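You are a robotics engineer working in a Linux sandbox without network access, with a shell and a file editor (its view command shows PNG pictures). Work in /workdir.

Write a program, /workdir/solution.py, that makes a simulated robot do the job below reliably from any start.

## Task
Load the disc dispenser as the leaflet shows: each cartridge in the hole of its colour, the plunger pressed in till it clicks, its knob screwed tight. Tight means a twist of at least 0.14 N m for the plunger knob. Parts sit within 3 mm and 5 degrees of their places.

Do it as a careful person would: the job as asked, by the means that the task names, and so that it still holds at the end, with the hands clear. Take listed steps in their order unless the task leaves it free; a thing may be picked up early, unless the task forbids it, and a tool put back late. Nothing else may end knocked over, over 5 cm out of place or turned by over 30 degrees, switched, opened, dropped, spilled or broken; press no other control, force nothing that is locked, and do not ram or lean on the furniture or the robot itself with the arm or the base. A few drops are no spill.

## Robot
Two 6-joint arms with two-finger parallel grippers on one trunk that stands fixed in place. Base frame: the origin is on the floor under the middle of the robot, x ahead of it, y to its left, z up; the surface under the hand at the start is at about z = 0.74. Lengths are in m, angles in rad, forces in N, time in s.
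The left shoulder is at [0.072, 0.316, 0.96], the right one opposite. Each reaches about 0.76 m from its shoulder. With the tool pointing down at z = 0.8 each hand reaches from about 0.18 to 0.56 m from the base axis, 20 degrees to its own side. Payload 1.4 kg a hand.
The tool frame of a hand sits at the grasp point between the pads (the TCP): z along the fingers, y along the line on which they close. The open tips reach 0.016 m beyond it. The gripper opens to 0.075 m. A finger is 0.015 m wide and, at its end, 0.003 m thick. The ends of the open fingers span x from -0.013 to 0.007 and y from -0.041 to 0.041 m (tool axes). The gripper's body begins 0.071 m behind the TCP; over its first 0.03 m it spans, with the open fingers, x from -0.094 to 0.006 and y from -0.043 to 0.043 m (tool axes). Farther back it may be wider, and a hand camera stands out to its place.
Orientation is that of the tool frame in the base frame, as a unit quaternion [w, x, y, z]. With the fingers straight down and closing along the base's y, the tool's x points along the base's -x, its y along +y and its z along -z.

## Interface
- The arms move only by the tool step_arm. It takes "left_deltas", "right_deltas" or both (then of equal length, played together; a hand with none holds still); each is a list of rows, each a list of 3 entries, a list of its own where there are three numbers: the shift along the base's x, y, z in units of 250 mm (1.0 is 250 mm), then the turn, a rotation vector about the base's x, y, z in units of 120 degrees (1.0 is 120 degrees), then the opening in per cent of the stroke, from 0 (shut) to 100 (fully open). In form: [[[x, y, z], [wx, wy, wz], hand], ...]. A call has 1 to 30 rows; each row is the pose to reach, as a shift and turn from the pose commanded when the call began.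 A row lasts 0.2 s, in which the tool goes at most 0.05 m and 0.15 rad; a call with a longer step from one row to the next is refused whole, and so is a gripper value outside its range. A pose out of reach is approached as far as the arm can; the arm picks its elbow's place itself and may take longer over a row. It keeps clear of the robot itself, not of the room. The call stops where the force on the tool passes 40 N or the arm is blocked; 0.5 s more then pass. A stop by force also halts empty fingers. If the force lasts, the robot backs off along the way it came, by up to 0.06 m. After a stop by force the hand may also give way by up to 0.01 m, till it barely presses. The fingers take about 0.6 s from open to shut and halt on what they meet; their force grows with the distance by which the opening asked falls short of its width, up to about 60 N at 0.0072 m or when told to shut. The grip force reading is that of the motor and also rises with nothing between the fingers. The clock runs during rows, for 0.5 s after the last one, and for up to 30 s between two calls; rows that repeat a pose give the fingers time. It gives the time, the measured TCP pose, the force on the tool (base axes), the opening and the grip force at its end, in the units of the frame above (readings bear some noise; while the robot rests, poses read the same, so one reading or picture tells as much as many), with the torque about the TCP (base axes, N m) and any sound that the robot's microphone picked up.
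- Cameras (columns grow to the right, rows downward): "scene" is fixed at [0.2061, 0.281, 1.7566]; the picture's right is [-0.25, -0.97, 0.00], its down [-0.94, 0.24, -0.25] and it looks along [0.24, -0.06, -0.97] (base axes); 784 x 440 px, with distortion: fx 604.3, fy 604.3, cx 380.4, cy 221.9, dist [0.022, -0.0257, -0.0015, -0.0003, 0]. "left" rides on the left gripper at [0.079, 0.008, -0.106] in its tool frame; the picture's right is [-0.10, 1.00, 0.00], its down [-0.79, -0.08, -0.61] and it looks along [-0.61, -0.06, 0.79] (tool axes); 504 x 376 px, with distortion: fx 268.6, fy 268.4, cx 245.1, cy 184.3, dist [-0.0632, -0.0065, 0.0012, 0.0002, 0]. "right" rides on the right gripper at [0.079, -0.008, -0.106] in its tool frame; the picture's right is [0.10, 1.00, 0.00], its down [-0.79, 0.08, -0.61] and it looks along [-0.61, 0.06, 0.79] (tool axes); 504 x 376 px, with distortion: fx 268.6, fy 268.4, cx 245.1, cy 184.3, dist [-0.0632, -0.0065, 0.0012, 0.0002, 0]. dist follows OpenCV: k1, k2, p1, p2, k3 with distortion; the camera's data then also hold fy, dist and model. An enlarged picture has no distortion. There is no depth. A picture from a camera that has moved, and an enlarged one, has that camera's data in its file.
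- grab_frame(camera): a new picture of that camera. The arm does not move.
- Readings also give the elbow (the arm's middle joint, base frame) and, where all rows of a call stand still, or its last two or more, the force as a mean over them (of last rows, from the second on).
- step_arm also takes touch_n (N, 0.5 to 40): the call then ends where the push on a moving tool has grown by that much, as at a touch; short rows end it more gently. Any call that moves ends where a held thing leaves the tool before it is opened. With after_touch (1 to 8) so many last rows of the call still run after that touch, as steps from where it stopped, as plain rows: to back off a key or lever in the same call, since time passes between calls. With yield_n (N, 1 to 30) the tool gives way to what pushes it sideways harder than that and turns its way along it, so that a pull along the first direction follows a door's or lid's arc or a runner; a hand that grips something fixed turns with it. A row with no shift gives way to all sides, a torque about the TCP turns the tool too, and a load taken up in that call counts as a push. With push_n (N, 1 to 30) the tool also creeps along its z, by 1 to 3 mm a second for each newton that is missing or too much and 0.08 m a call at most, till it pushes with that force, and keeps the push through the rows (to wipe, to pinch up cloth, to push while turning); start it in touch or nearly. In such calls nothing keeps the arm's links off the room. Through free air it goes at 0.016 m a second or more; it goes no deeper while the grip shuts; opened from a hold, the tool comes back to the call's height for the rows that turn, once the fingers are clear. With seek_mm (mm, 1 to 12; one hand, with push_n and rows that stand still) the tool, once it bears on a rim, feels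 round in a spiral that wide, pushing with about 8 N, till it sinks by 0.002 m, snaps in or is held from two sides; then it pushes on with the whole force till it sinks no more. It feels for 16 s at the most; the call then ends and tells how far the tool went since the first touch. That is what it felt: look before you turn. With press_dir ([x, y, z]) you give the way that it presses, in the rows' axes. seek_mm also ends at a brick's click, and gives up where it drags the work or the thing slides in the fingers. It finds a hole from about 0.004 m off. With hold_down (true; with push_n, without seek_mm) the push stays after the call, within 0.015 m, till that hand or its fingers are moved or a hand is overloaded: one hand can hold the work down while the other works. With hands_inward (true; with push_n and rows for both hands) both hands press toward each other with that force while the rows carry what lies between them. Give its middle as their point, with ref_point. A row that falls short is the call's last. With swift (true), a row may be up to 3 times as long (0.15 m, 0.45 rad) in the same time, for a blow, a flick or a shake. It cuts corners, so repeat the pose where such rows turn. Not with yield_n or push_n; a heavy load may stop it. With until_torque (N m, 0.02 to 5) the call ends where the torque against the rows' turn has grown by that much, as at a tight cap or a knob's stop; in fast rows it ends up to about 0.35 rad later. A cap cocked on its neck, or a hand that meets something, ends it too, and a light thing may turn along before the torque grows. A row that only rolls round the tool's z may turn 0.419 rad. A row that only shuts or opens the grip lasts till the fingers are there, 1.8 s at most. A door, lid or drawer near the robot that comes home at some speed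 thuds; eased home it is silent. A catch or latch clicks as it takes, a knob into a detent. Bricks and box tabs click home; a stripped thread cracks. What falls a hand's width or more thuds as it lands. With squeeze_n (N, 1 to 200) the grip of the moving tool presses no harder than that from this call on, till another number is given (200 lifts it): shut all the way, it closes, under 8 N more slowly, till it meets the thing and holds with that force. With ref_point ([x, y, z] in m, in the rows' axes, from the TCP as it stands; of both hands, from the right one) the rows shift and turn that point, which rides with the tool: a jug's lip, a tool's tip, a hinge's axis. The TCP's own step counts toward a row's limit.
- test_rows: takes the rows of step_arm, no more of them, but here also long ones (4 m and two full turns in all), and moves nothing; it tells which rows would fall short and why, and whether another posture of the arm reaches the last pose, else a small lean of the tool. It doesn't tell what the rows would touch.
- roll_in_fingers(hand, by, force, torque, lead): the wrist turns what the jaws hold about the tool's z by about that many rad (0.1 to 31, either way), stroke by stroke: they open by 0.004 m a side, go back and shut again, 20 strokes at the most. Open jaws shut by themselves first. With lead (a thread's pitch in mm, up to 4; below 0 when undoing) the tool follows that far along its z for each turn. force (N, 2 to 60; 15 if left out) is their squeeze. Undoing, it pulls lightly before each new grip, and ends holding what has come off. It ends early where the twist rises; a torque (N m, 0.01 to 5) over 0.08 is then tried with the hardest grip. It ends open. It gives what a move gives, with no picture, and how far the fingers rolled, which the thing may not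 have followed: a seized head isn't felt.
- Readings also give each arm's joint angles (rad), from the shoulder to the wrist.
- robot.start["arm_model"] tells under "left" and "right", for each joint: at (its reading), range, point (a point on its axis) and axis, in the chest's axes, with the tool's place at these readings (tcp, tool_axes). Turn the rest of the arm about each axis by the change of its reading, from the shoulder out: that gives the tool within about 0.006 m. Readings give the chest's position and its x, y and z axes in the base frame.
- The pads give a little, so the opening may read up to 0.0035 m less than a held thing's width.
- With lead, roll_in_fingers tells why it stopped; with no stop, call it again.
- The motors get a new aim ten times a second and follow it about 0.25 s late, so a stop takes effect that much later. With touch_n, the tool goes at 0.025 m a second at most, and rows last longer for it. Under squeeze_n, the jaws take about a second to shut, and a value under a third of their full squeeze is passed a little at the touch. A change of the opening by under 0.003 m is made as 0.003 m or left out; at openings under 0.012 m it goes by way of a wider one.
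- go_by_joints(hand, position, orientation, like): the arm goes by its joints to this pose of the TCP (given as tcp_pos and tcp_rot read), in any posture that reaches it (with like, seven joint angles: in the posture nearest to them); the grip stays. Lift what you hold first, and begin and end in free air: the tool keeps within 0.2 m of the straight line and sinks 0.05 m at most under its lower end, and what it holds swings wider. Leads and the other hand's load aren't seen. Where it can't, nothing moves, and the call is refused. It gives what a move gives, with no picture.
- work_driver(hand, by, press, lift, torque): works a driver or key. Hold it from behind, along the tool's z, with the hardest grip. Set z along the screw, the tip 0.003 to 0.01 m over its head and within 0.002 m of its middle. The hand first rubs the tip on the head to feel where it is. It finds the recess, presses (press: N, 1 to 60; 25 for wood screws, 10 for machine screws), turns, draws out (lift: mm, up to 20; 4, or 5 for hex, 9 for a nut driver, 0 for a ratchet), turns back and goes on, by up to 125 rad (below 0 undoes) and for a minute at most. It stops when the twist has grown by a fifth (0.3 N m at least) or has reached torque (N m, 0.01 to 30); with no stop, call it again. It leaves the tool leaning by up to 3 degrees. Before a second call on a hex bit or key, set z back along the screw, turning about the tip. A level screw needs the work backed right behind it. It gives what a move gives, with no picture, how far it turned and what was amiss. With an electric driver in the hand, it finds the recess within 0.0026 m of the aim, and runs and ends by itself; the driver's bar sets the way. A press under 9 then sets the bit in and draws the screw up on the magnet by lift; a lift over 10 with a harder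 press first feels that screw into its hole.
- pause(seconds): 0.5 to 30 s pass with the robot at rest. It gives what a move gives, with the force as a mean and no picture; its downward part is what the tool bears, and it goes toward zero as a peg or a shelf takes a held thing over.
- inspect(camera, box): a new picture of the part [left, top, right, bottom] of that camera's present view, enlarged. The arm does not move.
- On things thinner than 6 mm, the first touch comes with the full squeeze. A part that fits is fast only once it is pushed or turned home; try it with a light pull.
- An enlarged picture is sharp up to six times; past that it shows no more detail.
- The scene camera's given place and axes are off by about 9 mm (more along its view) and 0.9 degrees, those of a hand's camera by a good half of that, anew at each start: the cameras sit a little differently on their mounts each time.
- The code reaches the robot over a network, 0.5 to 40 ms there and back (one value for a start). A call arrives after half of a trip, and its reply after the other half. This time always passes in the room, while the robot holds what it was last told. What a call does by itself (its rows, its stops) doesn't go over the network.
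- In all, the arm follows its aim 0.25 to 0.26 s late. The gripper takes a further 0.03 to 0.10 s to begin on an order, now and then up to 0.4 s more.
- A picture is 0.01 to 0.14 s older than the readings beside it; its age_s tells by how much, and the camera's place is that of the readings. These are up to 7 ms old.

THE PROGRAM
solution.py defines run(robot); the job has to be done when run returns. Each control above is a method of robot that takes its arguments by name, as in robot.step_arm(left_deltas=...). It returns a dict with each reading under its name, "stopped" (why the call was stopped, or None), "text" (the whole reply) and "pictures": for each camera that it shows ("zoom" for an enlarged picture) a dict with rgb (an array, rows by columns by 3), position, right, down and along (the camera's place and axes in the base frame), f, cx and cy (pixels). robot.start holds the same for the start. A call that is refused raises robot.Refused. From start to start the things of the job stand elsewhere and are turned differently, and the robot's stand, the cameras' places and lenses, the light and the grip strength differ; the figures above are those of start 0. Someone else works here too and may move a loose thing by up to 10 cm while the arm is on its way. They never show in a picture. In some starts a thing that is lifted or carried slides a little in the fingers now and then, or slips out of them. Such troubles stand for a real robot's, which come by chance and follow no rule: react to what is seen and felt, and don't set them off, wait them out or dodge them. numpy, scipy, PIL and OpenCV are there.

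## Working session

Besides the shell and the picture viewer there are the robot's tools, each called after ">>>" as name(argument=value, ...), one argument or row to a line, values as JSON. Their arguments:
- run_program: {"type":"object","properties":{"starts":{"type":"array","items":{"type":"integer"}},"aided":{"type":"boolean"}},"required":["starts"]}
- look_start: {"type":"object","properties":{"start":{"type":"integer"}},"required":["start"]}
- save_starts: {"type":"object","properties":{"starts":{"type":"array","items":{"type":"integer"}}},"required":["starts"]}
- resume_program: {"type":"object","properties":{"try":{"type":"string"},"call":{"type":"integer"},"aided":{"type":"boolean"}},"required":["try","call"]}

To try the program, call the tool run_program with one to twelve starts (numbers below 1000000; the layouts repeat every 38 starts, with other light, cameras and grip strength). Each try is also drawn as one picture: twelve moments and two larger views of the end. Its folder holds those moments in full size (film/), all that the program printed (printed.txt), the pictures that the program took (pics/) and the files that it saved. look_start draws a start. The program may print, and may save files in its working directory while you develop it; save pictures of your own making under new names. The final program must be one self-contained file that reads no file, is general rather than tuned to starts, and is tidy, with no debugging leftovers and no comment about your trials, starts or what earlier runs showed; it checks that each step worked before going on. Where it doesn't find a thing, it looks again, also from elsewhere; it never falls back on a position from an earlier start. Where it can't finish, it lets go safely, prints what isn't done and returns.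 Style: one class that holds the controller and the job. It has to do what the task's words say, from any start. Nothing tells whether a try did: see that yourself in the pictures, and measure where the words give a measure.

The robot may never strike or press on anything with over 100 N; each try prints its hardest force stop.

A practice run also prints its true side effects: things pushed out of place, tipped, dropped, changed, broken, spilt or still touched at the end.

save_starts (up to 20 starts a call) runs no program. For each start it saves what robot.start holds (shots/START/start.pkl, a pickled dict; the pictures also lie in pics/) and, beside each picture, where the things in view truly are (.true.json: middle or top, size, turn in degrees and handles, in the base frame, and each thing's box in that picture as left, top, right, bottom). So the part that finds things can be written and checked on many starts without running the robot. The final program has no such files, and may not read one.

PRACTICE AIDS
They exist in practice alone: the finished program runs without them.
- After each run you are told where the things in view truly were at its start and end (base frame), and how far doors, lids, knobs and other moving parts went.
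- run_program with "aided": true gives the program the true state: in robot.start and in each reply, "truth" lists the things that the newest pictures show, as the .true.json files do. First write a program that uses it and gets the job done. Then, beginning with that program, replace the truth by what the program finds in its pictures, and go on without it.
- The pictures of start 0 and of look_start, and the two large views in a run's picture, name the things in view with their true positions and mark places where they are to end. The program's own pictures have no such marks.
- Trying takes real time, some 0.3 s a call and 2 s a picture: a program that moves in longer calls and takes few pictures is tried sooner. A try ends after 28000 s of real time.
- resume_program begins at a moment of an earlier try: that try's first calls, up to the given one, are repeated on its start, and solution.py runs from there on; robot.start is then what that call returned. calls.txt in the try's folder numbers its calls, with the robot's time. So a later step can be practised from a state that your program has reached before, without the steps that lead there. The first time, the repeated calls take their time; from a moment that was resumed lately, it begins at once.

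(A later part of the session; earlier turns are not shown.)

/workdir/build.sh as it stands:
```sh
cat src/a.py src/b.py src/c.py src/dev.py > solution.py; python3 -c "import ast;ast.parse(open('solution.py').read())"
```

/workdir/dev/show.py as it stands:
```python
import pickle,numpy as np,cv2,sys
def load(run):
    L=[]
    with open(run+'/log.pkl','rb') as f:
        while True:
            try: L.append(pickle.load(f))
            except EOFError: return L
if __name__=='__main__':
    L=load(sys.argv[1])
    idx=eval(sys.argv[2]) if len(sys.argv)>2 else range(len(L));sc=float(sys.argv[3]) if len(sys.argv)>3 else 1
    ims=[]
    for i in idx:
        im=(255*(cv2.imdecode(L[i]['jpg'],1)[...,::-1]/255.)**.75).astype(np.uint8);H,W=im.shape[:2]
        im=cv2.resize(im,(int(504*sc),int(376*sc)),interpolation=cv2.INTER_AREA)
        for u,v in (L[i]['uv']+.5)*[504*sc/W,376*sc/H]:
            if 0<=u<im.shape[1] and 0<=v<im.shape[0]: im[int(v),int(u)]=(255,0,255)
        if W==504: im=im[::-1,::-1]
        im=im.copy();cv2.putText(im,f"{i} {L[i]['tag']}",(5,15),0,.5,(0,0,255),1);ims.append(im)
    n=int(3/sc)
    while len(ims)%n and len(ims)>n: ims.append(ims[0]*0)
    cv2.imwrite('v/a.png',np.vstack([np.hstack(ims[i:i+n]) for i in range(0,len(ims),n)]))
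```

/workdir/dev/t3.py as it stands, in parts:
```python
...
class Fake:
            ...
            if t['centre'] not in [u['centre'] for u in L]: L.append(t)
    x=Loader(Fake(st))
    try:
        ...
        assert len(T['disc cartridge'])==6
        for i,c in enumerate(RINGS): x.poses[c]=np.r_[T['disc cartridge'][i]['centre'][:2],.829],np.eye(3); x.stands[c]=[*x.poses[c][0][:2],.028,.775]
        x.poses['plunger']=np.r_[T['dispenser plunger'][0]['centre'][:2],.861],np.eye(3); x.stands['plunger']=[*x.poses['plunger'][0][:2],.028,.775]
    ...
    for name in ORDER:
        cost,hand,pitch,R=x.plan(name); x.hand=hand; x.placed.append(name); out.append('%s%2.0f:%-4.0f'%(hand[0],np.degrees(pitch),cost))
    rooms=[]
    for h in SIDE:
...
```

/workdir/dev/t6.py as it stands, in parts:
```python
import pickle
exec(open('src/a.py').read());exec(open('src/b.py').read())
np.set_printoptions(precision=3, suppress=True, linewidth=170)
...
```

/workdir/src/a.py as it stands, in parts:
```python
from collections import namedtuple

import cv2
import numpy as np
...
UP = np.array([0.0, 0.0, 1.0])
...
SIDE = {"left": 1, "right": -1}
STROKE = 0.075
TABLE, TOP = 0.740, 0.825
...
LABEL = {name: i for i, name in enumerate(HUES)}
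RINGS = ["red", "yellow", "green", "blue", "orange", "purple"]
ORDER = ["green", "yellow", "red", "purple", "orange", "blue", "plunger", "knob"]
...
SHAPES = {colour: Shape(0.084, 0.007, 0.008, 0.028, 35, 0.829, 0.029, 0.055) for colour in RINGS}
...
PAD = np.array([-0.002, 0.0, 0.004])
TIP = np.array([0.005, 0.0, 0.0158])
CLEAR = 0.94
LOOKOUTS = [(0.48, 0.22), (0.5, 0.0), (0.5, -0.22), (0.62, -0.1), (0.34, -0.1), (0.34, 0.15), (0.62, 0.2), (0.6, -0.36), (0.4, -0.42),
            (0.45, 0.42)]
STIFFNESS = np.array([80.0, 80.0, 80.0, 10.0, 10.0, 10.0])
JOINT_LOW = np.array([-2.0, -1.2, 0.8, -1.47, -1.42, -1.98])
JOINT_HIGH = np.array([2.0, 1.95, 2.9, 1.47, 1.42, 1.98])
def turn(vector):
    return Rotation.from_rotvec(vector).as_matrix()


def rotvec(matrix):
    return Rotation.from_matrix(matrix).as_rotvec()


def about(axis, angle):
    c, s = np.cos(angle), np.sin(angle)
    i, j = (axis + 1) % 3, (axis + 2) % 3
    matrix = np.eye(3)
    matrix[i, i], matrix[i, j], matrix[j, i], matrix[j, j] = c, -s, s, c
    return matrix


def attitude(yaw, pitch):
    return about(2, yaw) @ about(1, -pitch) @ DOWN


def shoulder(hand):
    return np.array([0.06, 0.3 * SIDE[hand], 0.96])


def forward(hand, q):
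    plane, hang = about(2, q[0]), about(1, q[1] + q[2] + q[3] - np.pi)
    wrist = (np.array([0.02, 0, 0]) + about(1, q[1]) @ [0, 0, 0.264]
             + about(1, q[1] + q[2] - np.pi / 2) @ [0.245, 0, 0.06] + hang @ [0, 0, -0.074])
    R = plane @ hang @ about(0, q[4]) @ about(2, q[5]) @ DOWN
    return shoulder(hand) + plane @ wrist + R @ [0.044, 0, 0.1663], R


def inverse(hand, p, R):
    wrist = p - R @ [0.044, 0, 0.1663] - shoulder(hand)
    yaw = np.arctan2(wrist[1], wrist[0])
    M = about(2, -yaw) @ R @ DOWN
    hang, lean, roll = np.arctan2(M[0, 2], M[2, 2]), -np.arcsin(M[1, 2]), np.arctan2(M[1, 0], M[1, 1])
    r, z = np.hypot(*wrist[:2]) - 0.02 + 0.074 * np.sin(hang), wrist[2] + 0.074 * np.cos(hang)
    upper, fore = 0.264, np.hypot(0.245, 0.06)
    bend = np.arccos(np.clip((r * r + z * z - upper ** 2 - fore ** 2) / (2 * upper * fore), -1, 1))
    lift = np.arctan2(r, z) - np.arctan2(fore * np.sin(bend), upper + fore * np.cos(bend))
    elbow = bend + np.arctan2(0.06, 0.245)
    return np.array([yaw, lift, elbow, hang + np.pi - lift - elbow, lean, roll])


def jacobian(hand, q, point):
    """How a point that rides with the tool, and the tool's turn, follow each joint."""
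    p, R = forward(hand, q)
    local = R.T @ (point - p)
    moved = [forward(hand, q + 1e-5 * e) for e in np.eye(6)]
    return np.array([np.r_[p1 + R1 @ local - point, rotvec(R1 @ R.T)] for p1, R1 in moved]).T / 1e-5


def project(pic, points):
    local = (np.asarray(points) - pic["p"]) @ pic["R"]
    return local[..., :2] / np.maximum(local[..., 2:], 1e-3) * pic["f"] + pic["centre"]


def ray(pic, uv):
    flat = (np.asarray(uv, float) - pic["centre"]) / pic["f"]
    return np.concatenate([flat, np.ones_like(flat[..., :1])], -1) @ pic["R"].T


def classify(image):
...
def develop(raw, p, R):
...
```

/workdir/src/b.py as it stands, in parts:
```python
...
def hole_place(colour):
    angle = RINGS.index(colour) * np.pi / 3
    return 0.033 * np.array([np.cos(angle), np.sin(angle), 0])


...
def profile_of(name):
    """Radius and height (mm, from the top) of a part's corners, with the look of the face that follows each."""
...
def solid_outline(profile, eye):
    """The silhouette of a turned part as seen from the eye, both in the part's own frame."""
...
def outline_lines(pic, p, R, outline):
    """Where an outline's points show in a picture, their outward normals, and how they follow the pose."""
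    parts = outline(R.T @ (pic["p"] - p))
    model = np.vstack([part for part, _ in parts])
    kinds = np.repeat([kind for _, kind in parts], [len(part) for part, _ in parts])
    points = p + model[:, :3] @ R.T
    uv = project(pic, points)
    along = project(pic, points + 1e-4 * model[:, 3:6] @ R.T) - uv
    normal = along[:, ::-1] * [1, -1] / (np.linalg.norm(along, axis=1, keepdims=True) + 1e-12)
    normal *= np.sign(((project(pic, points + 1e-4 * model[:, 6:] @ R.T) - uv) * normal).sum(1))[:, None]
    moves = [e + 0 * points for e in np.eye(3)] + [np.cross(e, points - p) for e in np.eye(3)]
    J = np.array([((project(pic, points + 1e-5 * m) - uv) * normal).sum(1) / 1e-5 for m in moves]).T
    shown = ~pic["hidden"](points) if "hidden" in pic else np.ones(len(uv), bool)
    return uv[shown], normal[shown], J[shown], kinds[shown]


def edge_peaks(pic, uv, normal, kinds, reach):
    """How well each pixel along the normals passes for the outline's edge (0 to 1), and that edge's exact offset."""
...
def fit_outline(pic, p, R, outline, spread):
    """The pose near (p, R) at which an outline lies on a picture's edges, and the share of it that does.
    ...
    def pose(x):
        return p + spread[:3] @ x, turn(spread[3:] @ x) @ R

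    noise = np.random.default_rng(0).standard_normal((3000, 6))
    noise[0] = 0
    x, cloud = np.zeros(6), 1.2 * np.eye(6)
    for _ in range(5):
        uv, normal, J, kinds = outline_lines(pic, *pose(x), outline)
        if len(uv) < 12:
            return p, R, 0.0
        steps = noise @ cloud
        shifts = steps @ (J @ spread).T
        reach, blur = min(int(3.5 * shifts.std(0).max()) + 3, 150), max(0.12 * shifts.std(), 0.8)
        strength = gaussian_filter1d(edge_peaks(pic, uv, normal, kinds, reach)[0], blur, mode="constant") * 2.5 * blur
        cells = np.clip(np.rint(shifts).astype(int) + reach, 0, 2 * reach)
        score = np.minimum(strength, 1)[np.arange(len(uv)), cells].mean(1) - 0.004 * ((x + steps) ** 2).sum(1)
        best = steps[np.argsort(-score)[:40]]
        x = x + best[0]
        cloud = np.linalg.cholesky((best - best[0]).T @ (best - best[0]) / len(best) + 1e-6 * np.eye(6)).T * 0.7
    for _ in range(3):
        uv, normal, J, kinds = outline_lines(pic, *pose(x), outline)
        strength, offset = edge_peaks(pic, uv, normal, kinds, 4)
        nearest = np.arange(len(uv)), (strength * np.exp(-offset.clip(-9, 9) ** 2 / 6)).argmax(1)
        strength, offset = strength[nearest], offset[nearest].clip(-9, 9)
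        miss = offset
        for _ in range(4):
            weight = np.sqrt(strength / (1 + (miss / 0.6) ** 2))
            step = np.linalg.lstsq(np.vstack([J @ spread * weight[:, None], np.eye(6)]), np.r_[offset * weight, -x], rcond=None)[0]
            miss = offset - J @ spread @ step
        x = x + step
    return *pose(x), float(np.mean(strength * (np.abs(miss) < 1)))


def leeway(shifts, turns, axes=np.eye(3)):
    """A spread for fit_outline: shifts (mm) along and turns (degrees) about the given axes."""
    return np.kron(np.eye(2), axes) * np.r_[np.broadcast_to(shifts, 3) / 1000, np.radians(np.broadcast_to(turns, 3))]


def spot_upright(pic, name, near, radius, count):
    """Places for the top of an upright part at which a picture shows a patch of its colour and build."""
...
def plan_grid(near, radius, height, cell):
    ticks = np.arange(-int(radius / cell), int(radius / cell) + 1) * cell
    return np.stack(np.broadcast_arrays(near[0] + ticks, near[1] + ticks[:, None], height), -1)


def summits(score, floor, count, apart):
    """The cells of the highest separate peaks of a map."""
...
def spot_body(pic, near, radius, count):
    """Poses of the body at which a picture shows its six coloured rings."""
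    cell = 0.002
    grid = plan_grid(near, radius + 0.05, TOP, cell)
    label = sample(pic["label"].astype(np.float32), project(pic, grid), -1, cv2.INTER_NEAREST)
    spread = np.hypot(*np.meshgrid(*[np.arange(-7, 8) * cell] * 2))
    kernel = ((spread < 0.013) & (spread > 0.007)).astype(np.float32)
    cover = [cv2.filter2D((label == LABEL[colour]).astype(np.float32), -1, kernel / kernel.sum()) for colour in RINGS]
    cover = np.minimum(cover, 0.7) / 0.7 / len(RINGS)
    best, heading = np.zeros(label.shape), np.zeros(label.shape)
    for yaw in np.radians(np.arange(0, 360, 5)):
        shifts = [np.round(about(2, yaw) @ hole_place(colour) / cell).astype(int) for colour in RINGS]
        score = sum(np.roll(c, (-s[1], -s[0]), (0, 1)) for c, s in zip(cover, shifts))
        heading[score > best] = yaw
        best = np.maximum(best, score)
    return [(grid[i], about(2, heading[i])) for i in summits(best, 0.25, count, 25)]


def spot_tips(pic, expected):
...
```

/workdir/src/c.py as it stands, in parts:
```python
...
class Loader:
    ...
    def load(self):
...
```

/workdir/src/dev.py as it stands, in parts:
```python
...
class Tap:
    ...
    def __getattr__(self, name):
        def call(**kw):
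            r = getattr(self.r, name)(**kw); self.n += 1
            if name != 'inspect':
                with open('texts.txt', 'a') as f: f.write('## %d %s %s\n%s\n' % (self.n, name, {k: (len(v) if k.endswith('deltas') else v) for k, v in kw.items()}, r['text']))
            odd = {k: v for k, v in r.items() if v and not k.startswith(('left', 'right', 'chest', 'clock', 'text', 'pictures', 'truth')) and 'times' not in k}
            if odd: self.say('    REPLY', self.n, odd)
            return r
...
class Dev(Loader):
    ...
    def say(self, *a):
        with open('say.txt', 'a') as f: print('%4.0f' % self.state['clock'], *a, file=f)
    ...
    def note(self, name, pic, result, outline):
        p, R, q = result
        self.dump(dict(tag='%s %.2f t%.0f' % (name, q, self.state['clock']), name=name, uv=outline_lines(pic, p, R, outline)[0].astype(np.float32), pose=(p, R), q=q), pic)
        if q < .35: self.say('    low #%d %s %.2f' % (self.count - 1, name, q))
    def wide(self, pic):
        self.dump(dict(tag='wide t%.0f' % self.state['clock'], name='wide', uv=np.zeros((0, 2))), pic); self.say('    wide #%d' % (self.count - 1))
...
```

View /workdir/v/b.png

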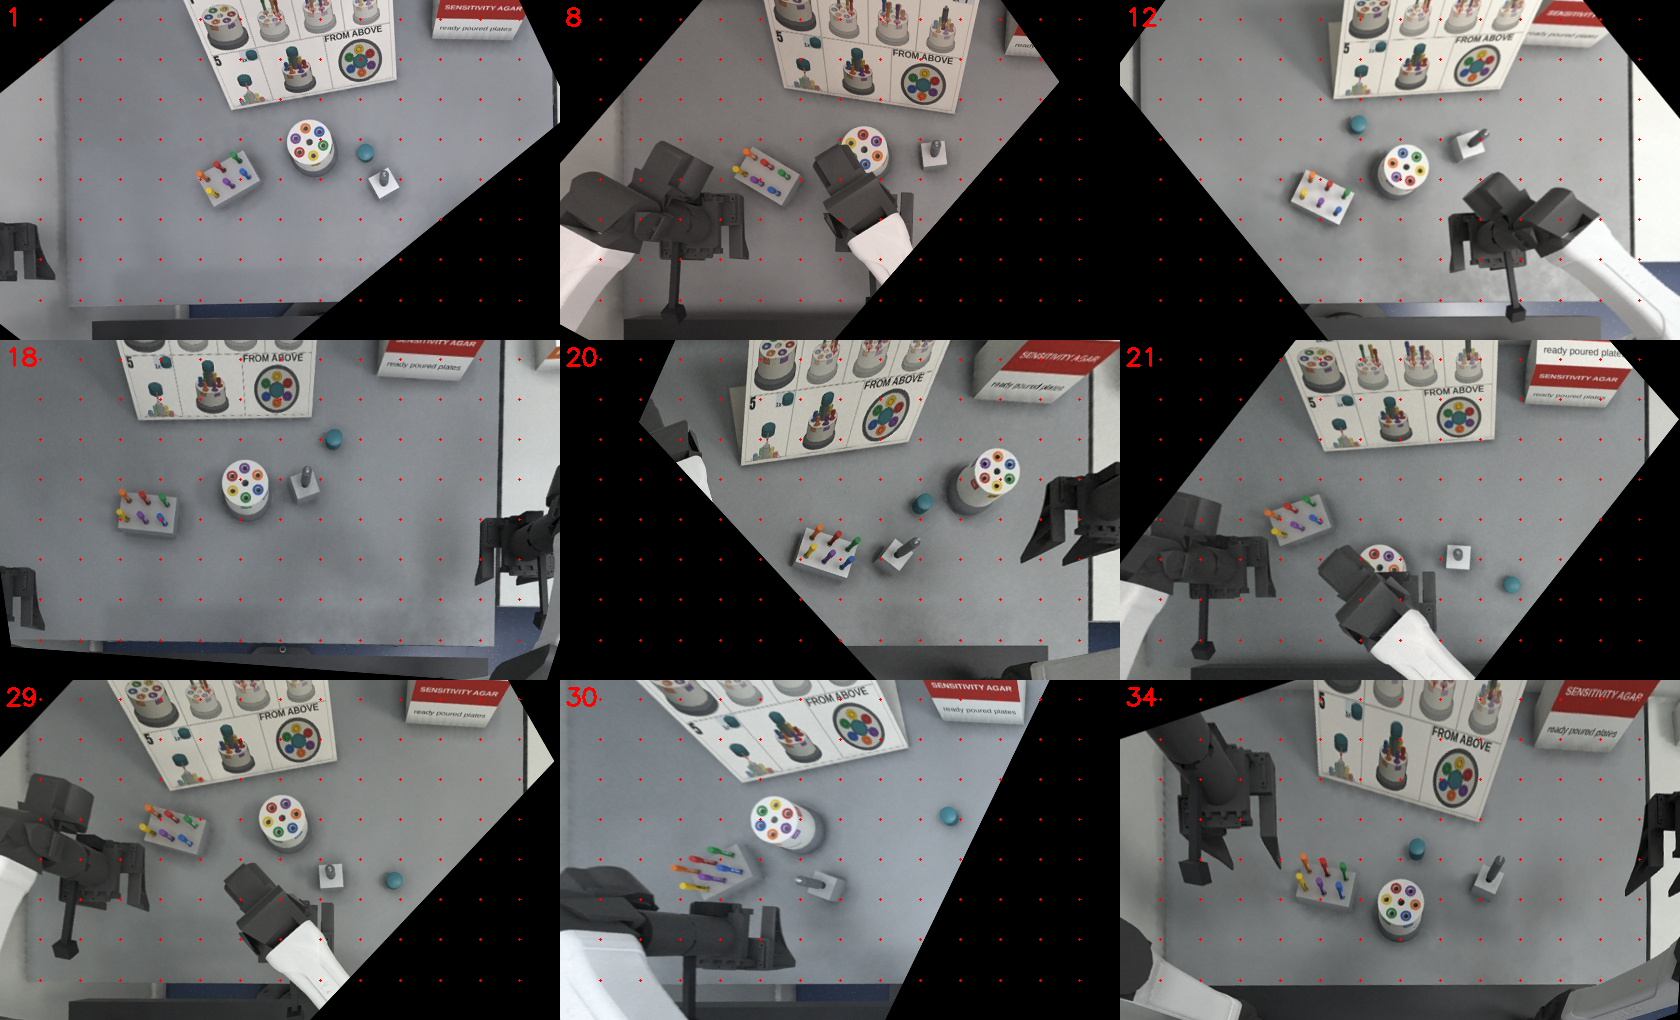

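```bash
cd /workdir && cp -r src src_v1 && python3 - <<'E'
import re
a=open('src/a.py').read()
a=a.replace("""    bend = np.arccos(np.clip((r * r + z * z - upper ** 2 - fore ** 2) / (2 * upper * fore), -1, 1))
""","""    bend = np.arccos(np.clip((r * r + z * z - upper ** 2 - fore ** 2) / (2 * upper * fore), -1, 0.88))
""").replace("def inverse(hand, p, R):\n","def inverse(hand, p, R):\n    \"\"\"Joint angles for a tool pose. The elbow stays bent, as the arm is unsteady when stretched out.\"\"\"\n")
open('src/a.py','w').write(a)
b=open('src/b.py').read()
b=b.replace("""    shown = ~pic["hidden"](points) if "hidden" in pic else np.ones(len(uv), bool)
""","""    shown = ((uv > 3) & (uv < np.subtract(pic["label"].shape[::-1], 4))).all(1)
    if "hidden" in pic:
        shown &= ~pic["hidden"](points)
""")
b=b.replace("""        strength, offset = edge_peaks(pic, uv, normal, kinds, 4)
""","""        if len(uv) < 12:
            return p, R, 0.0
        strength, offset = edge_peaks(pic, uv, normal, kinds, 4)
""")
b=b.replace("float(np.mean(strength * (np.abs(miss) < 1)))","float(np.sum(strength * (np.abs(miss) < 1)) / max(len(uv), 40))")
b=b.replace("""    grid = plan_grid(near, radius + 0.05, TOP, cell)
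""","""    grid = plan_grid(near, radius + 0.05, near[2], cell)
""")
b=b.replace("""    kernel = ((spread < 0.013) & (spread > 0.007)).astype(np.float32)
    cover = [cv2.filter2D((label == LABEL[colour]).astype(np.float32), -1, kernel / kernel.sum()) for colour in RINGS]
    cover = np.minimum(cover, 0.7) / 0.7 / len(RINGS)
""","""    ring, surround = (spread < 0.013) & (spread > 0.007), (spread < 0.018) & (spread > 0.014)
    kernel = (ring / ring.sum() - 0.7 * surround / surround.sum()).astype(np.float32)
    cover = [cv2.filter2D((label == LABEL[colour]).astype(np.float32), -1, kernel) for colour in RINGS]
    cover = np.clip(cover, 0, 0.7) / 0.7 / len(RINGS)
""").replace("np.arange(-7, 8) * cell","np.arange(-9, 10) * cell").replace("summits(best, 0.25, count, 25)","summits(best, 0.15, count, 6)")
open('src/b.py','w').write(b)
E
cat > dev/t7.py <<'E'
import sys; sys.path.insert(0,'dev')
from show import load
exec(open('src/a.py').read());exec(open('src/b.py').read());exec(open('src/c.py').read())
np.set_printoptions(precision=1, suppress=True, linewidth=170)
def picof(e):
    im=cv2.imdecode(e['jpg'],1).astype(np.float32); return dict(e,image=im,label=classify(im))
for run in sys.argv[1:]:
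  L=load(run); last=None; out=[]
  for i,e in enumerate(L):
    if e['name']!='body': continue
    if e['q']>.5: last=e['pose'][0]
    if last is None or i<60: continue
    c=spot_body(picof(e),np.r_[last[:2],TOP],.04,4)
    d=[np.linalg.norm((p-last)[:2])*1000 for p,R in c]
    out.append('%d:%.2f:%s'%(i,e['q'],[k for k,v in enumerate(d) if v<7]))
  print(run,' '.join(out))
E
python3 dev/t7.py runs/016_start0 runs/016_start2
```

```text
runs/016_start0 82:0.64:[0] 85:0.98:[0] 88:0.92:[0] 91:0.93:[0] 94:0.92:[0] 97:0.92:[0] 100:0.91:[0] 103:0.90:[0] 104:0.95:[0] 117:0.91:[0] 120:0.86:[0] 123:0.86:[0] 126:0.89:[0] 129:0.84:[0] 132:0.85:[0] 133:0.97:[0] 146:0.95:[0] 149:0.89:[0] 152:0.90:[0] 155:0.88:[0] 158:0.87:[0] 161:0.86:[0] 162:0.96:[0] 175:0.84:[0] 178:0.89:[0] 181:0.88:[0] 184:0.96:[0] 187:0.95:[0] 190:0.94:[0] 191:0.98:[0] 204:0.71:[0] 207:0.76:[0] 210:0.75:[0] 213:0.76:[0] 216:0.82:[0] 219:0.92:[0] 222:0.95:[0] 223:0.97:[0] 236:0.71:[0] 239:0.76:[0] 242:0.77:[0] 245:0.88:[0] 248:0.94:[0] 251:0.95:[0] 252:0.94:[0] 322:0.60:[0] 325:0.82:[0] 328:0.78:[0] 331:0.78:[0] 334:0.79:[0] 337:0.80:[0] 340:0.80:[0] 343:0.86:[0] 346:0.82:[0] 349:0.88:[0] 352:0.81:[0] 355:0.79:[0] 358:0.80:[0] 361:0.83:[0] 364:0.87:[0] 365:0.07:[0] 366:0.14:[0]
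runs/016_start2 61:0.83:[0] 64:0.82:[0] 67:0.87:[0] 70:0.97:[0] 73:0.97:[0] 74:0.97:[0] 87:0.90:[0] 90:0.93:[0] 93:0.93:[0] 96:0.91:[0] 99:0.90:[0] 102:0.91:[0] 103:0.99:[0] 118:0.92:[0] 121:0.88:[0] 124:0.86:[0] 127:0.88:[0] 130:0.88:[0] 133:0.87:[0] 136:0.91:[0] 137:1.00:[0] 150:0.92:[0] 153:0.83:[0] 156:0.82:[0] 159:0.81:[0] 162:0.78:[0] 165:0.74:[0] 166:0.99:[0] 179:0.75:[0] 182:0.86:[0] 185:0.88:[0] 188:0.86:[0] 191:0.88:[0] 194:0.90:[0] 197:0.95:[0] 200:0.93:[0] 201:0.97:[0] 214:0.52:[0] 217:0.69:[0] 220:0.69:[0] 223:0.68:[0] 226:0.72:[0] 229:0.97:[0] 232:0.92:[0] 233:0.80:[0] 246:0.55:[0] 249:0.88:[0] 252:0.89:[0] 255:0.89:[0] 258:0.89:[0] 261:0.83:[0] 264:0.81:[0] 267:0.83:[0] 270:0.81:[0] 273:0.83:[0] 276:0.87:[0] 277:0.15:[0] 278:0.02:[0]
```

```bash
cd /workdir && cat > src/c.py <<'E'


def hand_points(opening):
    """Points on the fingers, the gripper's body and its camera (tool frame), each with the room it should have."""
    fingers = [[x, side * (opening / 2 + out * (0.003 + 0.2 * back)), 0.016 - back, 0.005]
               for back in np.linspace(0, 0.08, 11) for x in np.linspace(-0.007 - back, 0.006, 2 + int(back / 0.012))
               for side in (-1, 1) for out in (0, 1)]
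    housing = [[x, y, -0.071, 0.015] for x in np.linspace(-0.094, 0.006, 6) for y in np.linspace(-0.043, 0.043, 5)]
    camera = [[x, y, z, 0.025] for x in (0.04, 0.07, 0.1) for y in (-0.02, 0, 0.02) for z in (-0.13, -0.1)]
    return np.array(fingers + housing + camera)


def clearance(points, posts):
    """How far points are from the table and from upright posts (x, y, radius, bottom, top); negative inside them."""
    aside = np.linalg.norm(points[..., None, :2] - posts[:, :2], axis=-1) - posts[:, 2]
    beyond = np.maximum(points[..., None, 2] - posts[:, 4], posts[:, 3] - points[..., None, 2])
    apart = np.hypot(np.maximum(aside, 0), np.maximum(beyond, 0)) + np.minimum(np.maximum(aside, beyond), 0)
    return np.minimum(apart.min(-1, initial=1), points[..., 2] - TABLE)


def posts_of(name, p, R):
    """A thing as a few upright posts."""
    if name == "body":
        return [[*p[:2], 0.054, TABLE, p[2]]]
    shape, slant = SHAPES[name], np.hypot(*R[:2, 2])
    if name == "plunger" and slant < 0.1:
        return [[*p[:2], radius, p[2] - low, p[2] - high] for radius, low, high in
                [(0.004, 0.011, 0), (0.011, 0.066, 0.011), (0.007, 0.116, 0.066)]]
    ends = p - np.linspace(0, shape.length, 2 + int(8 * slant))[:, None] * R[:, 2]
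    return [[*(a + b)[:2] / 2, shape.radius, min(a[2], b[2]) - shape.radius * slant, max(a[2], b[2]) + shape.radius * slant]
            for a, b in zip(ends, ends[1:])]


def grasp_pose(name, p, R, tool_R):
    return p - R[:, 2] * SHAPES[name].hold - tool_R @ PAD, tool_R


def carry_lift(name, p):
    """How far a part with its top at p has to rise to pass over everything."""
    return max((0.905 if name == "knob" else 0.878) + SHAPES[name].length - p[2], 0.02)


def bearing(hand, point):
    line = point - shoulder(hand)
    return np.arctan2(line[1], line[0])


def swivelled(p, R, centre, angle):
    return centre + about(2, angle) @ (p - centre), about(2, angle) @ R


def level(R):
    return about(2, np.arctan2(R[1, 0], R[0, 0]))


def backed_off(p, R, point):
    """The TCP place near p, at the same height, from which the hand's camera has a point well in view."""
    inward = np.r_[R[:2, 0], 0]
    return p + inward * max((point - p) @ R[:, 0] - 0.03, 0) / (inward @ inward)


class Loader:
    def __init__(self, robot):
        self.robot = robot
        self.state = dict(robot.start)
        self.lens = {name: dict(raw) for name, raw in robot.start["pictures"].items()}
        self.aim, self.mount, self.offset, self.drag, self.bias, self.opening = {}, {}, {}, {}, {}, {}
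        for hand in SIDE:
            self.aim[hand] = self.motors(hand)
            self.offset[hand], self.bias[hand] = np.zeros(6), np.zeros(6)
            self.drag[hand] = np.array([6, 22, 14, 12, 11, 12]) / 1000
            self.opening[hand] = STROKE
            p, R = self.tool(hand)
            raw = self.lens[hand]
            axes = np.array([raw["right"], raw["down"], raw["along"]]).T
            self.mount[hand] = R.T @ (raw["position"] - p), turn(rotvec(R.T @ axes))
        self.calibrated, self.parked = [], set()
        self.poses, self.stands, self.placed = {}, {}, []
        self.hand, self.held, self.heard = "left", None, ""

    # Moving an arm

    def motors(self, hand):
        j, side = self.state[hand + "_joint angles"], SIDE[hand]
        return np.array([-side * j[0], j[1], j[3], j[4], side * (j[5] - np.pi / 2), side * j[6]])

    def tool(self, hand=None):
        hand = hand or self.hand
        return forward(hand, self.motors(hand) + self.offset[hand])

    def width(self):
        return self.state[self.hand + "_width"]

    def command(self, aims, **options):
        """Send the motors through these angles; False if the robot stopped on the way."""
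        hand, rows = self.hand, []
        self.parked.discard(hand)
        for aim in aims:
            last = rows[-1] if rows else self.aim[hand]
            (p0, R0), (p1, R1) = forward(hand, last), forward(hand, aim)
            count = int(max(np.linalg.norm(p1 - p0) / 0.045, np.linalg.norm(rotvec(R1 @ R0.T)) / 0.135)) + 1
            rows += list(np.linspace(last, aim, count + 1)[1:])
        for chunk in np.array_split(rows, (len(rows) + 29) // 30):
            p0, R0 = forward(hand, self.aim[hand])
            deltas = [[((p - p0) / 0.25).tolist(), (rotvec(R @ R0.T) / np.radians(120)).tolist(),
                       float(100 * self.opening[hand] / STROKE)] for p, R in (forward(hand, q) for q in chunk)]
            reply = self.robot.step_arm(**{hand + "_deltas": deltas}, **options)
            self.state.update(reply)
            self.heard += reply.get("heard") or ""
            self.aim[hand] = chunk[-1]
            if reply["stopped"]:
                self.aim[hand] = self.motors(hand)
                return False
        return True

    def drive(self, path, learn=True, push=0, **options):
        """Follow a path of motor angles, leading each joint by its friction and by what a downward push takes."""
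        hand = self.hand
        path = np.vstack([self.motors(hand), np.clip(path, JOINT_LOW - [0, 0, 0.1, 0, 0, 0] - 0.04, JOINT_HIGH + 0.04)])
        lead = np.clip(np.diff(path, axis=0) * (len(path) - 1) / 0.002, -1, 1)
        centres = path + self.bias[hand]
        if push:
            centres -= [push * jacobian(hand, q, forward(hand, q)[0])[2] / STIFFNESS for q in path + self.offset[hand]]
        aims = centres[1:] + lead * self.drag[hand]
        first = centres[0] + 0.8 * lead[0] * self.drag[hand]
        rest = centres[-1] + 0.4 * lead[-1] * self.drag[hand]
        settling = 5 if path[:, 2].min() < 1 and np.ptp(path[:, 2]) > 0.1 else 2
        if not self.command([first, *aims, *[aims[-1]] * settling, rest], **options):
            return False
        if learn:
            short = np.clip(path[-1] - self.motors(hand), -0.01, 0.01) * (np.abs(lead[-1]) == 1)
            self.bias[hand] += 0.2 * short
            self.drag[hand] = np.clip(self.drag[hand] + 0.2 * short * lead[-1], 0.002, 0.045)
        return True

    def move(self, p, R=None, pace=0.03, **options):
        """Take the TCP to a pose, sweeping round the shoulder."""
        hand, (p0, R0) = self.hand, self.tool()
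        R = R0 if R is None else R
        sweep = bearing(hand, p) - bearing(hand, p0)
        end, R = swivelled(p, R, shoulder(hand), -sweep)
        twist = inverse(hand, end, R)[5] - inverse(hand, p0, R0)[5]
        swing = rotvec(about(2, -twist) @ R @ R0.T)
        count = int(max(np.linalg.norm(p - p0) / pace, (abs(twist) + np.linalg.norm(swing)) / 0.11)) + 2
        shares = np.linspace(0, 1, count + 1)[1:]
        shares = 0.5 * shares + 0.25 * (1 - np.cos(np.pi * shares))
        path = [inverse(hand, p0 + s * (end - p0), about(2, s * twist) @ turn(s * swing) @ R0) + [s * sweep, 0, 0, 0, 0, 0]
                for s in shares]
        return self.drive(path - self.offset[hand], **options)

    def swivel(self, centre, angle, sink=0.0, step=0.12, **options):
        """Turn the hand about the upright through a point."""
        p, R = self.tool()
        shares = np.linspace(0, 1, int(abs(angle) / step) + 3)[1:]
        path = [inverse(self.hand, *swivelled(p - s * sink * UP, R, centre, s * angle)) for s in shares]
        return self.drive(path - self.offset[self.hand], learn=False, **options)

    def nudge(self, change, **options):
        return self.drive([self.motors(self.hand) + change], **options)

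    def press(self, force):
        return self.nudge(np.zeros(6), learn=False, push=force)

    def rise(self, height=CLEAR, **options):
        p = self.tool()[0]
        return p[2] > height - 0.008 or self.move(np.r_[p[:2], height], **options)

    def grip(self, opening, force=None):
        self.opening[self.hand] = opening
        self.command([self.aim[self.hand]] * 3, **({"squeeze_n": force} if force else {}))

    def park(self):
        if self.hand not in self.parked:
            self.rise()
            self.move(np.array([0.24, 0.46 * SIDE[self.hand], 0.99]), attitude(0, 0.1))
            self.parked.add(self.hand)

    def use(self, hand):
        if hand != self.hand:
            self.park()
            self.hand = hand

    # Seeing

    def camera(self, name):
        raw = self.lens[name]
        if name in SIDE:
            p, R = self.tool(name)
            p, R = p + R @ self.mount[name][0], R @ self.mount[name][1]
        else:
            p, R = raw["position"], np.array([raw["right"], raw["down"], raw["along"]]).T
        return {"p": p, "R": R, "f": raw["f"], "centre": np.array([raw["cx"], raw["cy"]])}

    def look(self, points, margin, name=None):
        """An enlarged picture of some points and a margin round them."""
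        name = name or self.hand
        camera = self.camera(name)
        points = np.atleast_2d(points)
        uv = project(camera, points)
        pad = margin * camera["f"] / np.maximum((points - camera["p"]) @ camera["R"][:, 2:], 0.05)
        size = np.array(self.lens[name]["rgb"].shape[1::-1])
        low = np.clip((uv - pad).min(0), 0, size - 40)
        high = np.clip((uv + pad).max(0), low + 40, size)
        raw = self.robot.inspect(camera=name, box=[int(v) for v in (*low, *high)])["pictures"]["zoom"]
        return develop(raw, camera["p"], camera["R"])

    def target(self, name):
        """Where a part's top belongs."""
        p, R = self.poses["body"]
        return p + R @ (UP * SHAPES[name].seat + (hole_place(name) if name in RINGS else 0)), R

    def posts(self, without):
        """All that is known to be on the table or in the hand, but for one thing."""
        poses = {**self.poses, **{name: self.target(name) for name in self.placed}}
        if self.held:
            poses[self.held[0]] = self.held_pose()
        posts = [post for name, pose in poses.items() if name != without for post in posts_of(name, *pose)]
        return np.reshape(posts + list(self.stands.values()), (-1, 5))

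    def fit(self, pic, name, p, R, spread):
        """Fit a thing's outline, leaving out what the fingers and the other things hide."""
        posts, (tool_p, tool_R), gap = self.posts(name), self.tool(), self.width() / 2 - 0.0006
        posts = posts[np.linalg.norm(posts[:, :2] - p[:2], axis=1) < 0.2]

        def hidden(points):
            sight = pic["p"] - points
            sight /= np.linalg.norm(sight, axis=1, keepdims=True)
            lines = points[:, None] + sight[:, None] * np.arange(0.002, 0.13, 0.005)[:, None]
            x, y, z = np.moveaxis((lines - tool_p) @ tool_R, -1, 0)
            fingers = (x < 0.008) & (x > z - 0.026) & (z < 0.017) & (np.abs(y) > gap) & (np.abs(y) < gap + 0.007 - 0.2 * z)
            return (fingers | (clearance(lines, posts) < 0)).any(1)

        outline = body_outline if name == "body" else lambda eye: solid_outline(profile_of(name), eye)
        result = fit_outline({**pic, "hidden": hidden}, p, R, outline, spread)
        self.note(name, {**pic, "hidden": hidden}, result, outline)
        return result

    def see_tips(self):
        """The camera's place on the hand, from where the open fingertips show."""
        p, R = self.tool()
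        gap = np.array([0, self.width() + 0.0031, 0])
        tips = np.array([TIP - gap / 2, TIP + gap / 2])
        pic = self.look(p + tips @ R.T, 0.02)
        seen = spot_tips(pic, project(pic, p + tips @ R.T))
        if seen is None:
            return None
        rays = ray(pic, seen) @ R
        rays *= np.linalg.lstsq(np.c_[-rays[0], rays[1]], gap, rcond=None)[0][:, None]
        return (tips - rays).mean(0) if np.linalg.norm(rays[1] - rays[0] - gap) < 0.002 else None

    def see_body(self, radius=0.015, near=None):
        tracking = near is None and radius < 0.02
        near = self.poses["body"][0] if near is None else near
        pic = self.look(near, 0.045 + radius)
        if self.hand in self.calibrated:
            spreads, heights = [leeway([3, 3, 2.5], [0.8, 0.8, 2])], [near[2] if tracking else TOP]
        else:
            spreads, heights = [leeway([6, 6, 10], [5, 5, 3])] * 2, [TOP, TOP + 0.025, TOP - 0.025]
        known = [(near, level(self.poses["body"][1]))] if tracking else []
        spotted = (pose for height in heights for pose in spot_body(pic, np.r_[near[:2], height], radius, 2))
        for p, R in chain(known, spotted):
            for spread in spreads:
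                p, R, share = self.fit(pic, "body", p, R, spread)
            if share > 0.5:
                self.poses["body"] = p, R
                return True
        return False

    def see_part(self, name, radius=0.0, pose=None, least=0.3, shifts=(2.5, 2.5, 1.5)):
        p, R = pose or self.poses[name]
        pic = self.look([p, p - R[:, 2] * SHAPES[name].length], SHAPES[name].radius + 0.008 + radius)
        for p, R in spot_upright(pic, name, p, radius, 2) if radius else [(p, R)]:
            p, R, share = self.fit(pic, name, p, R, leeway(shifts, [1, 1, 0]))
            if share > least:
                self.poses[name] = p, R
                return True
        return False

    def see_height(self, name, expected=0.0):
        """How far above its place a part sits in its hole or on the stud; None if it doesn't show there."""
        if self.see_body():
            p, R = self.target(name)
            if self.see_part(name, pose=(p + expected * R[:, 2], R), shifts=(0.4, 0.4, 4)):
                return (self.poses[name][0] - p) @ R[:, 2]
        return None

    def held_pose(self):
        p, R = self.tool()
        return p + R @ self.held[1], R @ self.held[2]

    def take_hold(self, name):
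        (p, R), (tool_p, tool_R) = self.poses[name], self.tool()
        self.held = name, tool_R.T @ (p - tool_p) * [1, 0, 1], tool_R.T @ R

    def see_held(self):
        """Check that the part is still in the fingers, and see how it sits there."""
        name, (p, R), (tool_p, tool_R) = self.held[0], self.held_pose(), self.tool()
        shape = SHAPES[name]
        if self.width() < min(1.1 * shape.radius, 0.006 if name == "plunger" else 1):
            self.held = None
            raise RuntimeError(f"the {name} part is not in the fingers")
        pic = self.look([p, p - R[:, 2] * shape.length], shape.radius + 0.01)
        best = 0.2
        for shift, lean in [(1, 1), (5, 5), (6, 20)]:
            seen_p, seen_R, share = self.fit(pic, name, p, R, leeway([shift, 0.5, shift], [0.5, lean, 0], tool_R))
            if share > best + 0.05:
                best, self.held = share, (name, tool_R.T @ (seen_p - tool_p), tool_R.T @ seen_R)
            if best > 0.7 or (best > 0.35 and lean > 1):
                break
        return best > 0.2

    # Finding things

    def view(self, point, swing=0.0, pitch=0.45, away=0.22, height=CLEAR):
        """Bring the hand's camera to look at a point, from as near that direction as the arm allows."""
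        for ease in np.arange(0, 1.01, 0.05):
            R = attitude(bearing(self.hand, point) + swing * (1 - ease ** 2), pitch + ease * (0.9 - pitch))
            sight = R @ [-0.35, 0, 0.94]
            p = point - sight * max(away, 0.15 / -sight[2]) - R @ self.mount[self.hand][0]
            p[2] = max(p[2], height)
            if self.strain(self.hand, p, R) < 1.5:
                self.rise(height)
                return self.move(p, R)
        return False

    def nearer_hand(self, point):
        return min(self.calibrated or SIDE, key=lambda hand: np.linalg.norm(point - shoulder(hand)) - 0.08 * (hand == self.hand))

    def find_body(self):
        """Find the body anywhere: by the hand's camera as it stands, by the scene camera, by looking round."""
        if "body" in self.poses and self.see_body(0.12):
            return
        middle, height = np.array([0.48, 0, TOP]), self.tool()[0][2] if self.held else CLEAR
        leads = [p for p, _ in spot_body(self.look(middle, 0.5, "scene"), middle, 0.45, 1)]
        leads += [self.poses["body"][0]] if "body" in self.poses else []
        for swing in (0, 0.7, -0.7):
            for point in leads + [np.array([x, y, TOP]) for x, y in LOOKOUTS]:
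                if not self.held:
                    self.use(self.nearer_hand(point))
                if self.view(point, swing, away=0.28, height=height) and self.see_body(0.14, point):
                    return
        raise RuntimeError("the dispenser body was not found")

    def identify(self, pic, name, near):
        """Take a closer look at what may be a part in a picture, standing in its block or on the table."""
        shape = SHAPES[name]
        for in_block, height in [(True, shape.standing), (False, TABLE + shape.length)][name == "knob":]:
            for p, R in spot_upright(pic, name, np.r_[near[:2], height], 0.22, 3 if in_block else 2):
                if np.linalg.norm((p - self.poses["body"][0])[:2]) < 0.06:
                    continue
                if in_block:
                    self.stands[name] = [*p[:2], 0.028, TABLE, 0.777]
                if self.see_part(name, 0.012, (p, R), 0.45 if name == "knob" else 0.55):
                    return True
                self.stands.pop(name, None)
        return False

    def search(self, names):
        """Look for parts round where they were last seen, then all over the table."""
        missing = list(names)
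        leads = [self.poses[name][0][:2] for name in names[:1] if name in self.poses]
        for name in names:
            self.poses.pop(name, None)
            self.stands.pop(name, None)
        lookouts = sorted(LOOKOUTS[:4], key=lambda xy: -xy[1] * SIDE[self.hand]) + LOOKOUTS[4:]
        for swing in (0, 0.8, -0.8):
            for x, y in leads + lookouts:
                point = np.array([x, y, 0.78])
                self.use(self.nearer_hand(point))
                self.opening[self.hand] = STROKE
                if not self.view(point, swing, away=0.33):
                    continue
                pic = self.look(point, 0.3)
                self.wide(pic)
                missing = [name for name in missing if not self.identify(pic, name, point)]
                if names[0] not in missing and (len(names) < len(ORDER) or not missing):
                    return
            if names[0] not in missing:
                return
        raise RuntimeError(f"the {names[0]} part was not found")

    def fit_arm(self, sightings):
        """Find the joints' offsets and the camera's mounting with which the body stands still and level in all sightings."""
        hand, (mount_p, mount_R) = self.hand, self.mount[self.hand]

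        def mount(x):
            return TIP + x[6:9] + turn(x[9:]) @ (mount_p - TIP), turn(x[9:]) @ mount_R

        def bodies(x):
            camera_p, camera_R = mount(x)
            for q, p, R in sightings:
                tool_p, tool_R = forward(hand, q + x[:6])
                yield tool_p + tool_R @ (camera_p + camera_R @ p), tool_R @ camera_R @ R

        def misses(x):
            found = list(bodies(x))
            flat = [[(p[2] - TOP) / 0.001, *(R[:2, 2] / 0.003)] for p, R in found]
            still = [[*((p1 - p0)[:2] / 0.0015), rotvec(R1 @ R0.T)[2] / 0.005]
                     for (p0, R0), (p1, R1) in zip(found, found[1:])]
            return np.r_[np.ravel(flat), np.ravel(still), x[:3] / 0.012, x[3:6] / 0.08, x[6:9] / 0.0005, x[9:] / 0.007]

        result = least_squares(misses, np.zeros(12), loss="soft_l1", x_scale=0.01)
        result = least_squares(misses, result.x, loss="cauchy", f_scale=2, x_scale=0.01)
        self.say('cal', hand, len(sightings), np.degrees(result.x[:6]).round(1), (result.x[6:9] * 1000).round(1), np.degrees(result.x[9:]).round(2), 'res', np.abs(result.fun[:-12]).max().round(1), np.std(result.fun[:-12]).round(2), 'elbow', [float(s[0][2].round(2)) for s in sightings])
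        self.offset[hand], self.mount[hand] = result.x[:6], mount(result.x)
        self.poses["body"] = list(bodies(result.x))[-1]
        self.calibrated.append(hand)

    def calibrate(self):
        """Look at the body from several sides to learn how the hand and its camera lie off the motors' readings."""
        sightings, mounts = [], []
        for swing, pitch in [(0.9, 0.5), (0.45, 0.15), (0, 0.7), (-0.45, 0.15), (-0.9, 0.5), (0, 0.3), (0.7, 0.7), (-0.7, 0.7)]:
            near = np.r_[self.poses["body"][0][:2], TOP]
            if not self.view(near, swing, pitch):
                continue
            if self.see_body(0.05, near) or self.see_body(0.13, near):
                camera, (p, R) = self.camera(self.hand), self.poses["body"]
                sightings.append((self.motors(self.hand), camera["R"].T @ (p - camera["p"]), camera["R"].T @ R))
            mounts += [mount for mount in [self.see_tips()] if mount is not None]
            if len(sightings) >= 5 and len(mounts) >= 2:
                break
        if mounts:
            self.mount[self.hand] = np.median(mounts, 0), self.mount[self.hand][1]
        if len(sightings) >= 3:
            self.fit_arm(sightings)

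    # Planning

    def strain(self, hand, p, R):
        """0 for a pose well within the arm's reach, 10 at its limit and far more beyond."""
        q = inverse(hand, p, R) - self.offset[hand]
        spare = np.minimum(q - JOINT_LOW, JOINT_HIGH - q).min()
        return 10 * max(1 - spare / 0.35, 0) ** 3 + 1000 * (spare < 0)

    def best_grasp(self, hand, name, p, R, pitch):
        """The cheapest way round to hold a part at a pose and to lift it from there: its cost and the tool's attitude."""
        points, posts, lift = hand_points(SHAPES[name].opening), self.posts(name), carry_lift(name, p)
        best = 1e4, 0, None
        for swing in np.radians(sorted(range(-100, 101, 10), key=abs)):
            tool_p, tool_R = grasp_pose(name, p, R, attitude(bearing(hand, p) + swing, pitch))
            cost = swing ** 2 + self.strain(hand, tool_p, tool_R) + 0.3 * self.strain(hand, tool_p + lift * UP, tool_R)
            if cost < min(best[0], 300):
                tight = (1 - clearance(tool_p + points[:, :3] @ tool_R.T, posts) / points[:, 3]).max()
                sight = np.linspace(tool_p + tool_R @ self.mount[hand][0], p - np.outer([0.002, 0.02], R[:, 2]), 25)
                hidden = (clearance(sight, posts) < 0.004).any(0).mean()
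                best = min(best, (cost + hidden + 10 * max(tight, 0) ** 2 + 1000 * (tight > 0.8), swing, tool_R))
        return best[0], best[2]

    def plan(self, name, pose):
        """The best hand and attitude to take a part at a pose; one that also reaches the part's place, if there is any."""
        ways = []
        for hand in self.calibrated:
            for pitch in np.radians(np.arange(5, 71, 5)):
                (here, tool_R), (there, _) = [self.best_grasp(hand, name, *at, pitch) for at in (pose, self.target(name))]
                cost = (here if here < 300 else 1000) + min(there, 100) + 6 * (pitch - 0.4) ** 2 + 0.5 * (hand != self.hand)
                ways.append((cost, hand, pitch, tool_R))
        return min(ways, key=lambda way: way[0])

    def held_pitch(self):
        axis = self.held[2][:, 2]
        return np.arctan2(-axis[0], -axis[2])

    # Handling parts

    def close_in(self, name, tool_R, shifts=(2.5, 2.5, 1.5)):
        """Bring the open fingers round a part by sight, and grip it."""
        for _ in range(3):
            self.move(*grasp_pose(name, *self.poses[name], tool_R), pace=0.02)
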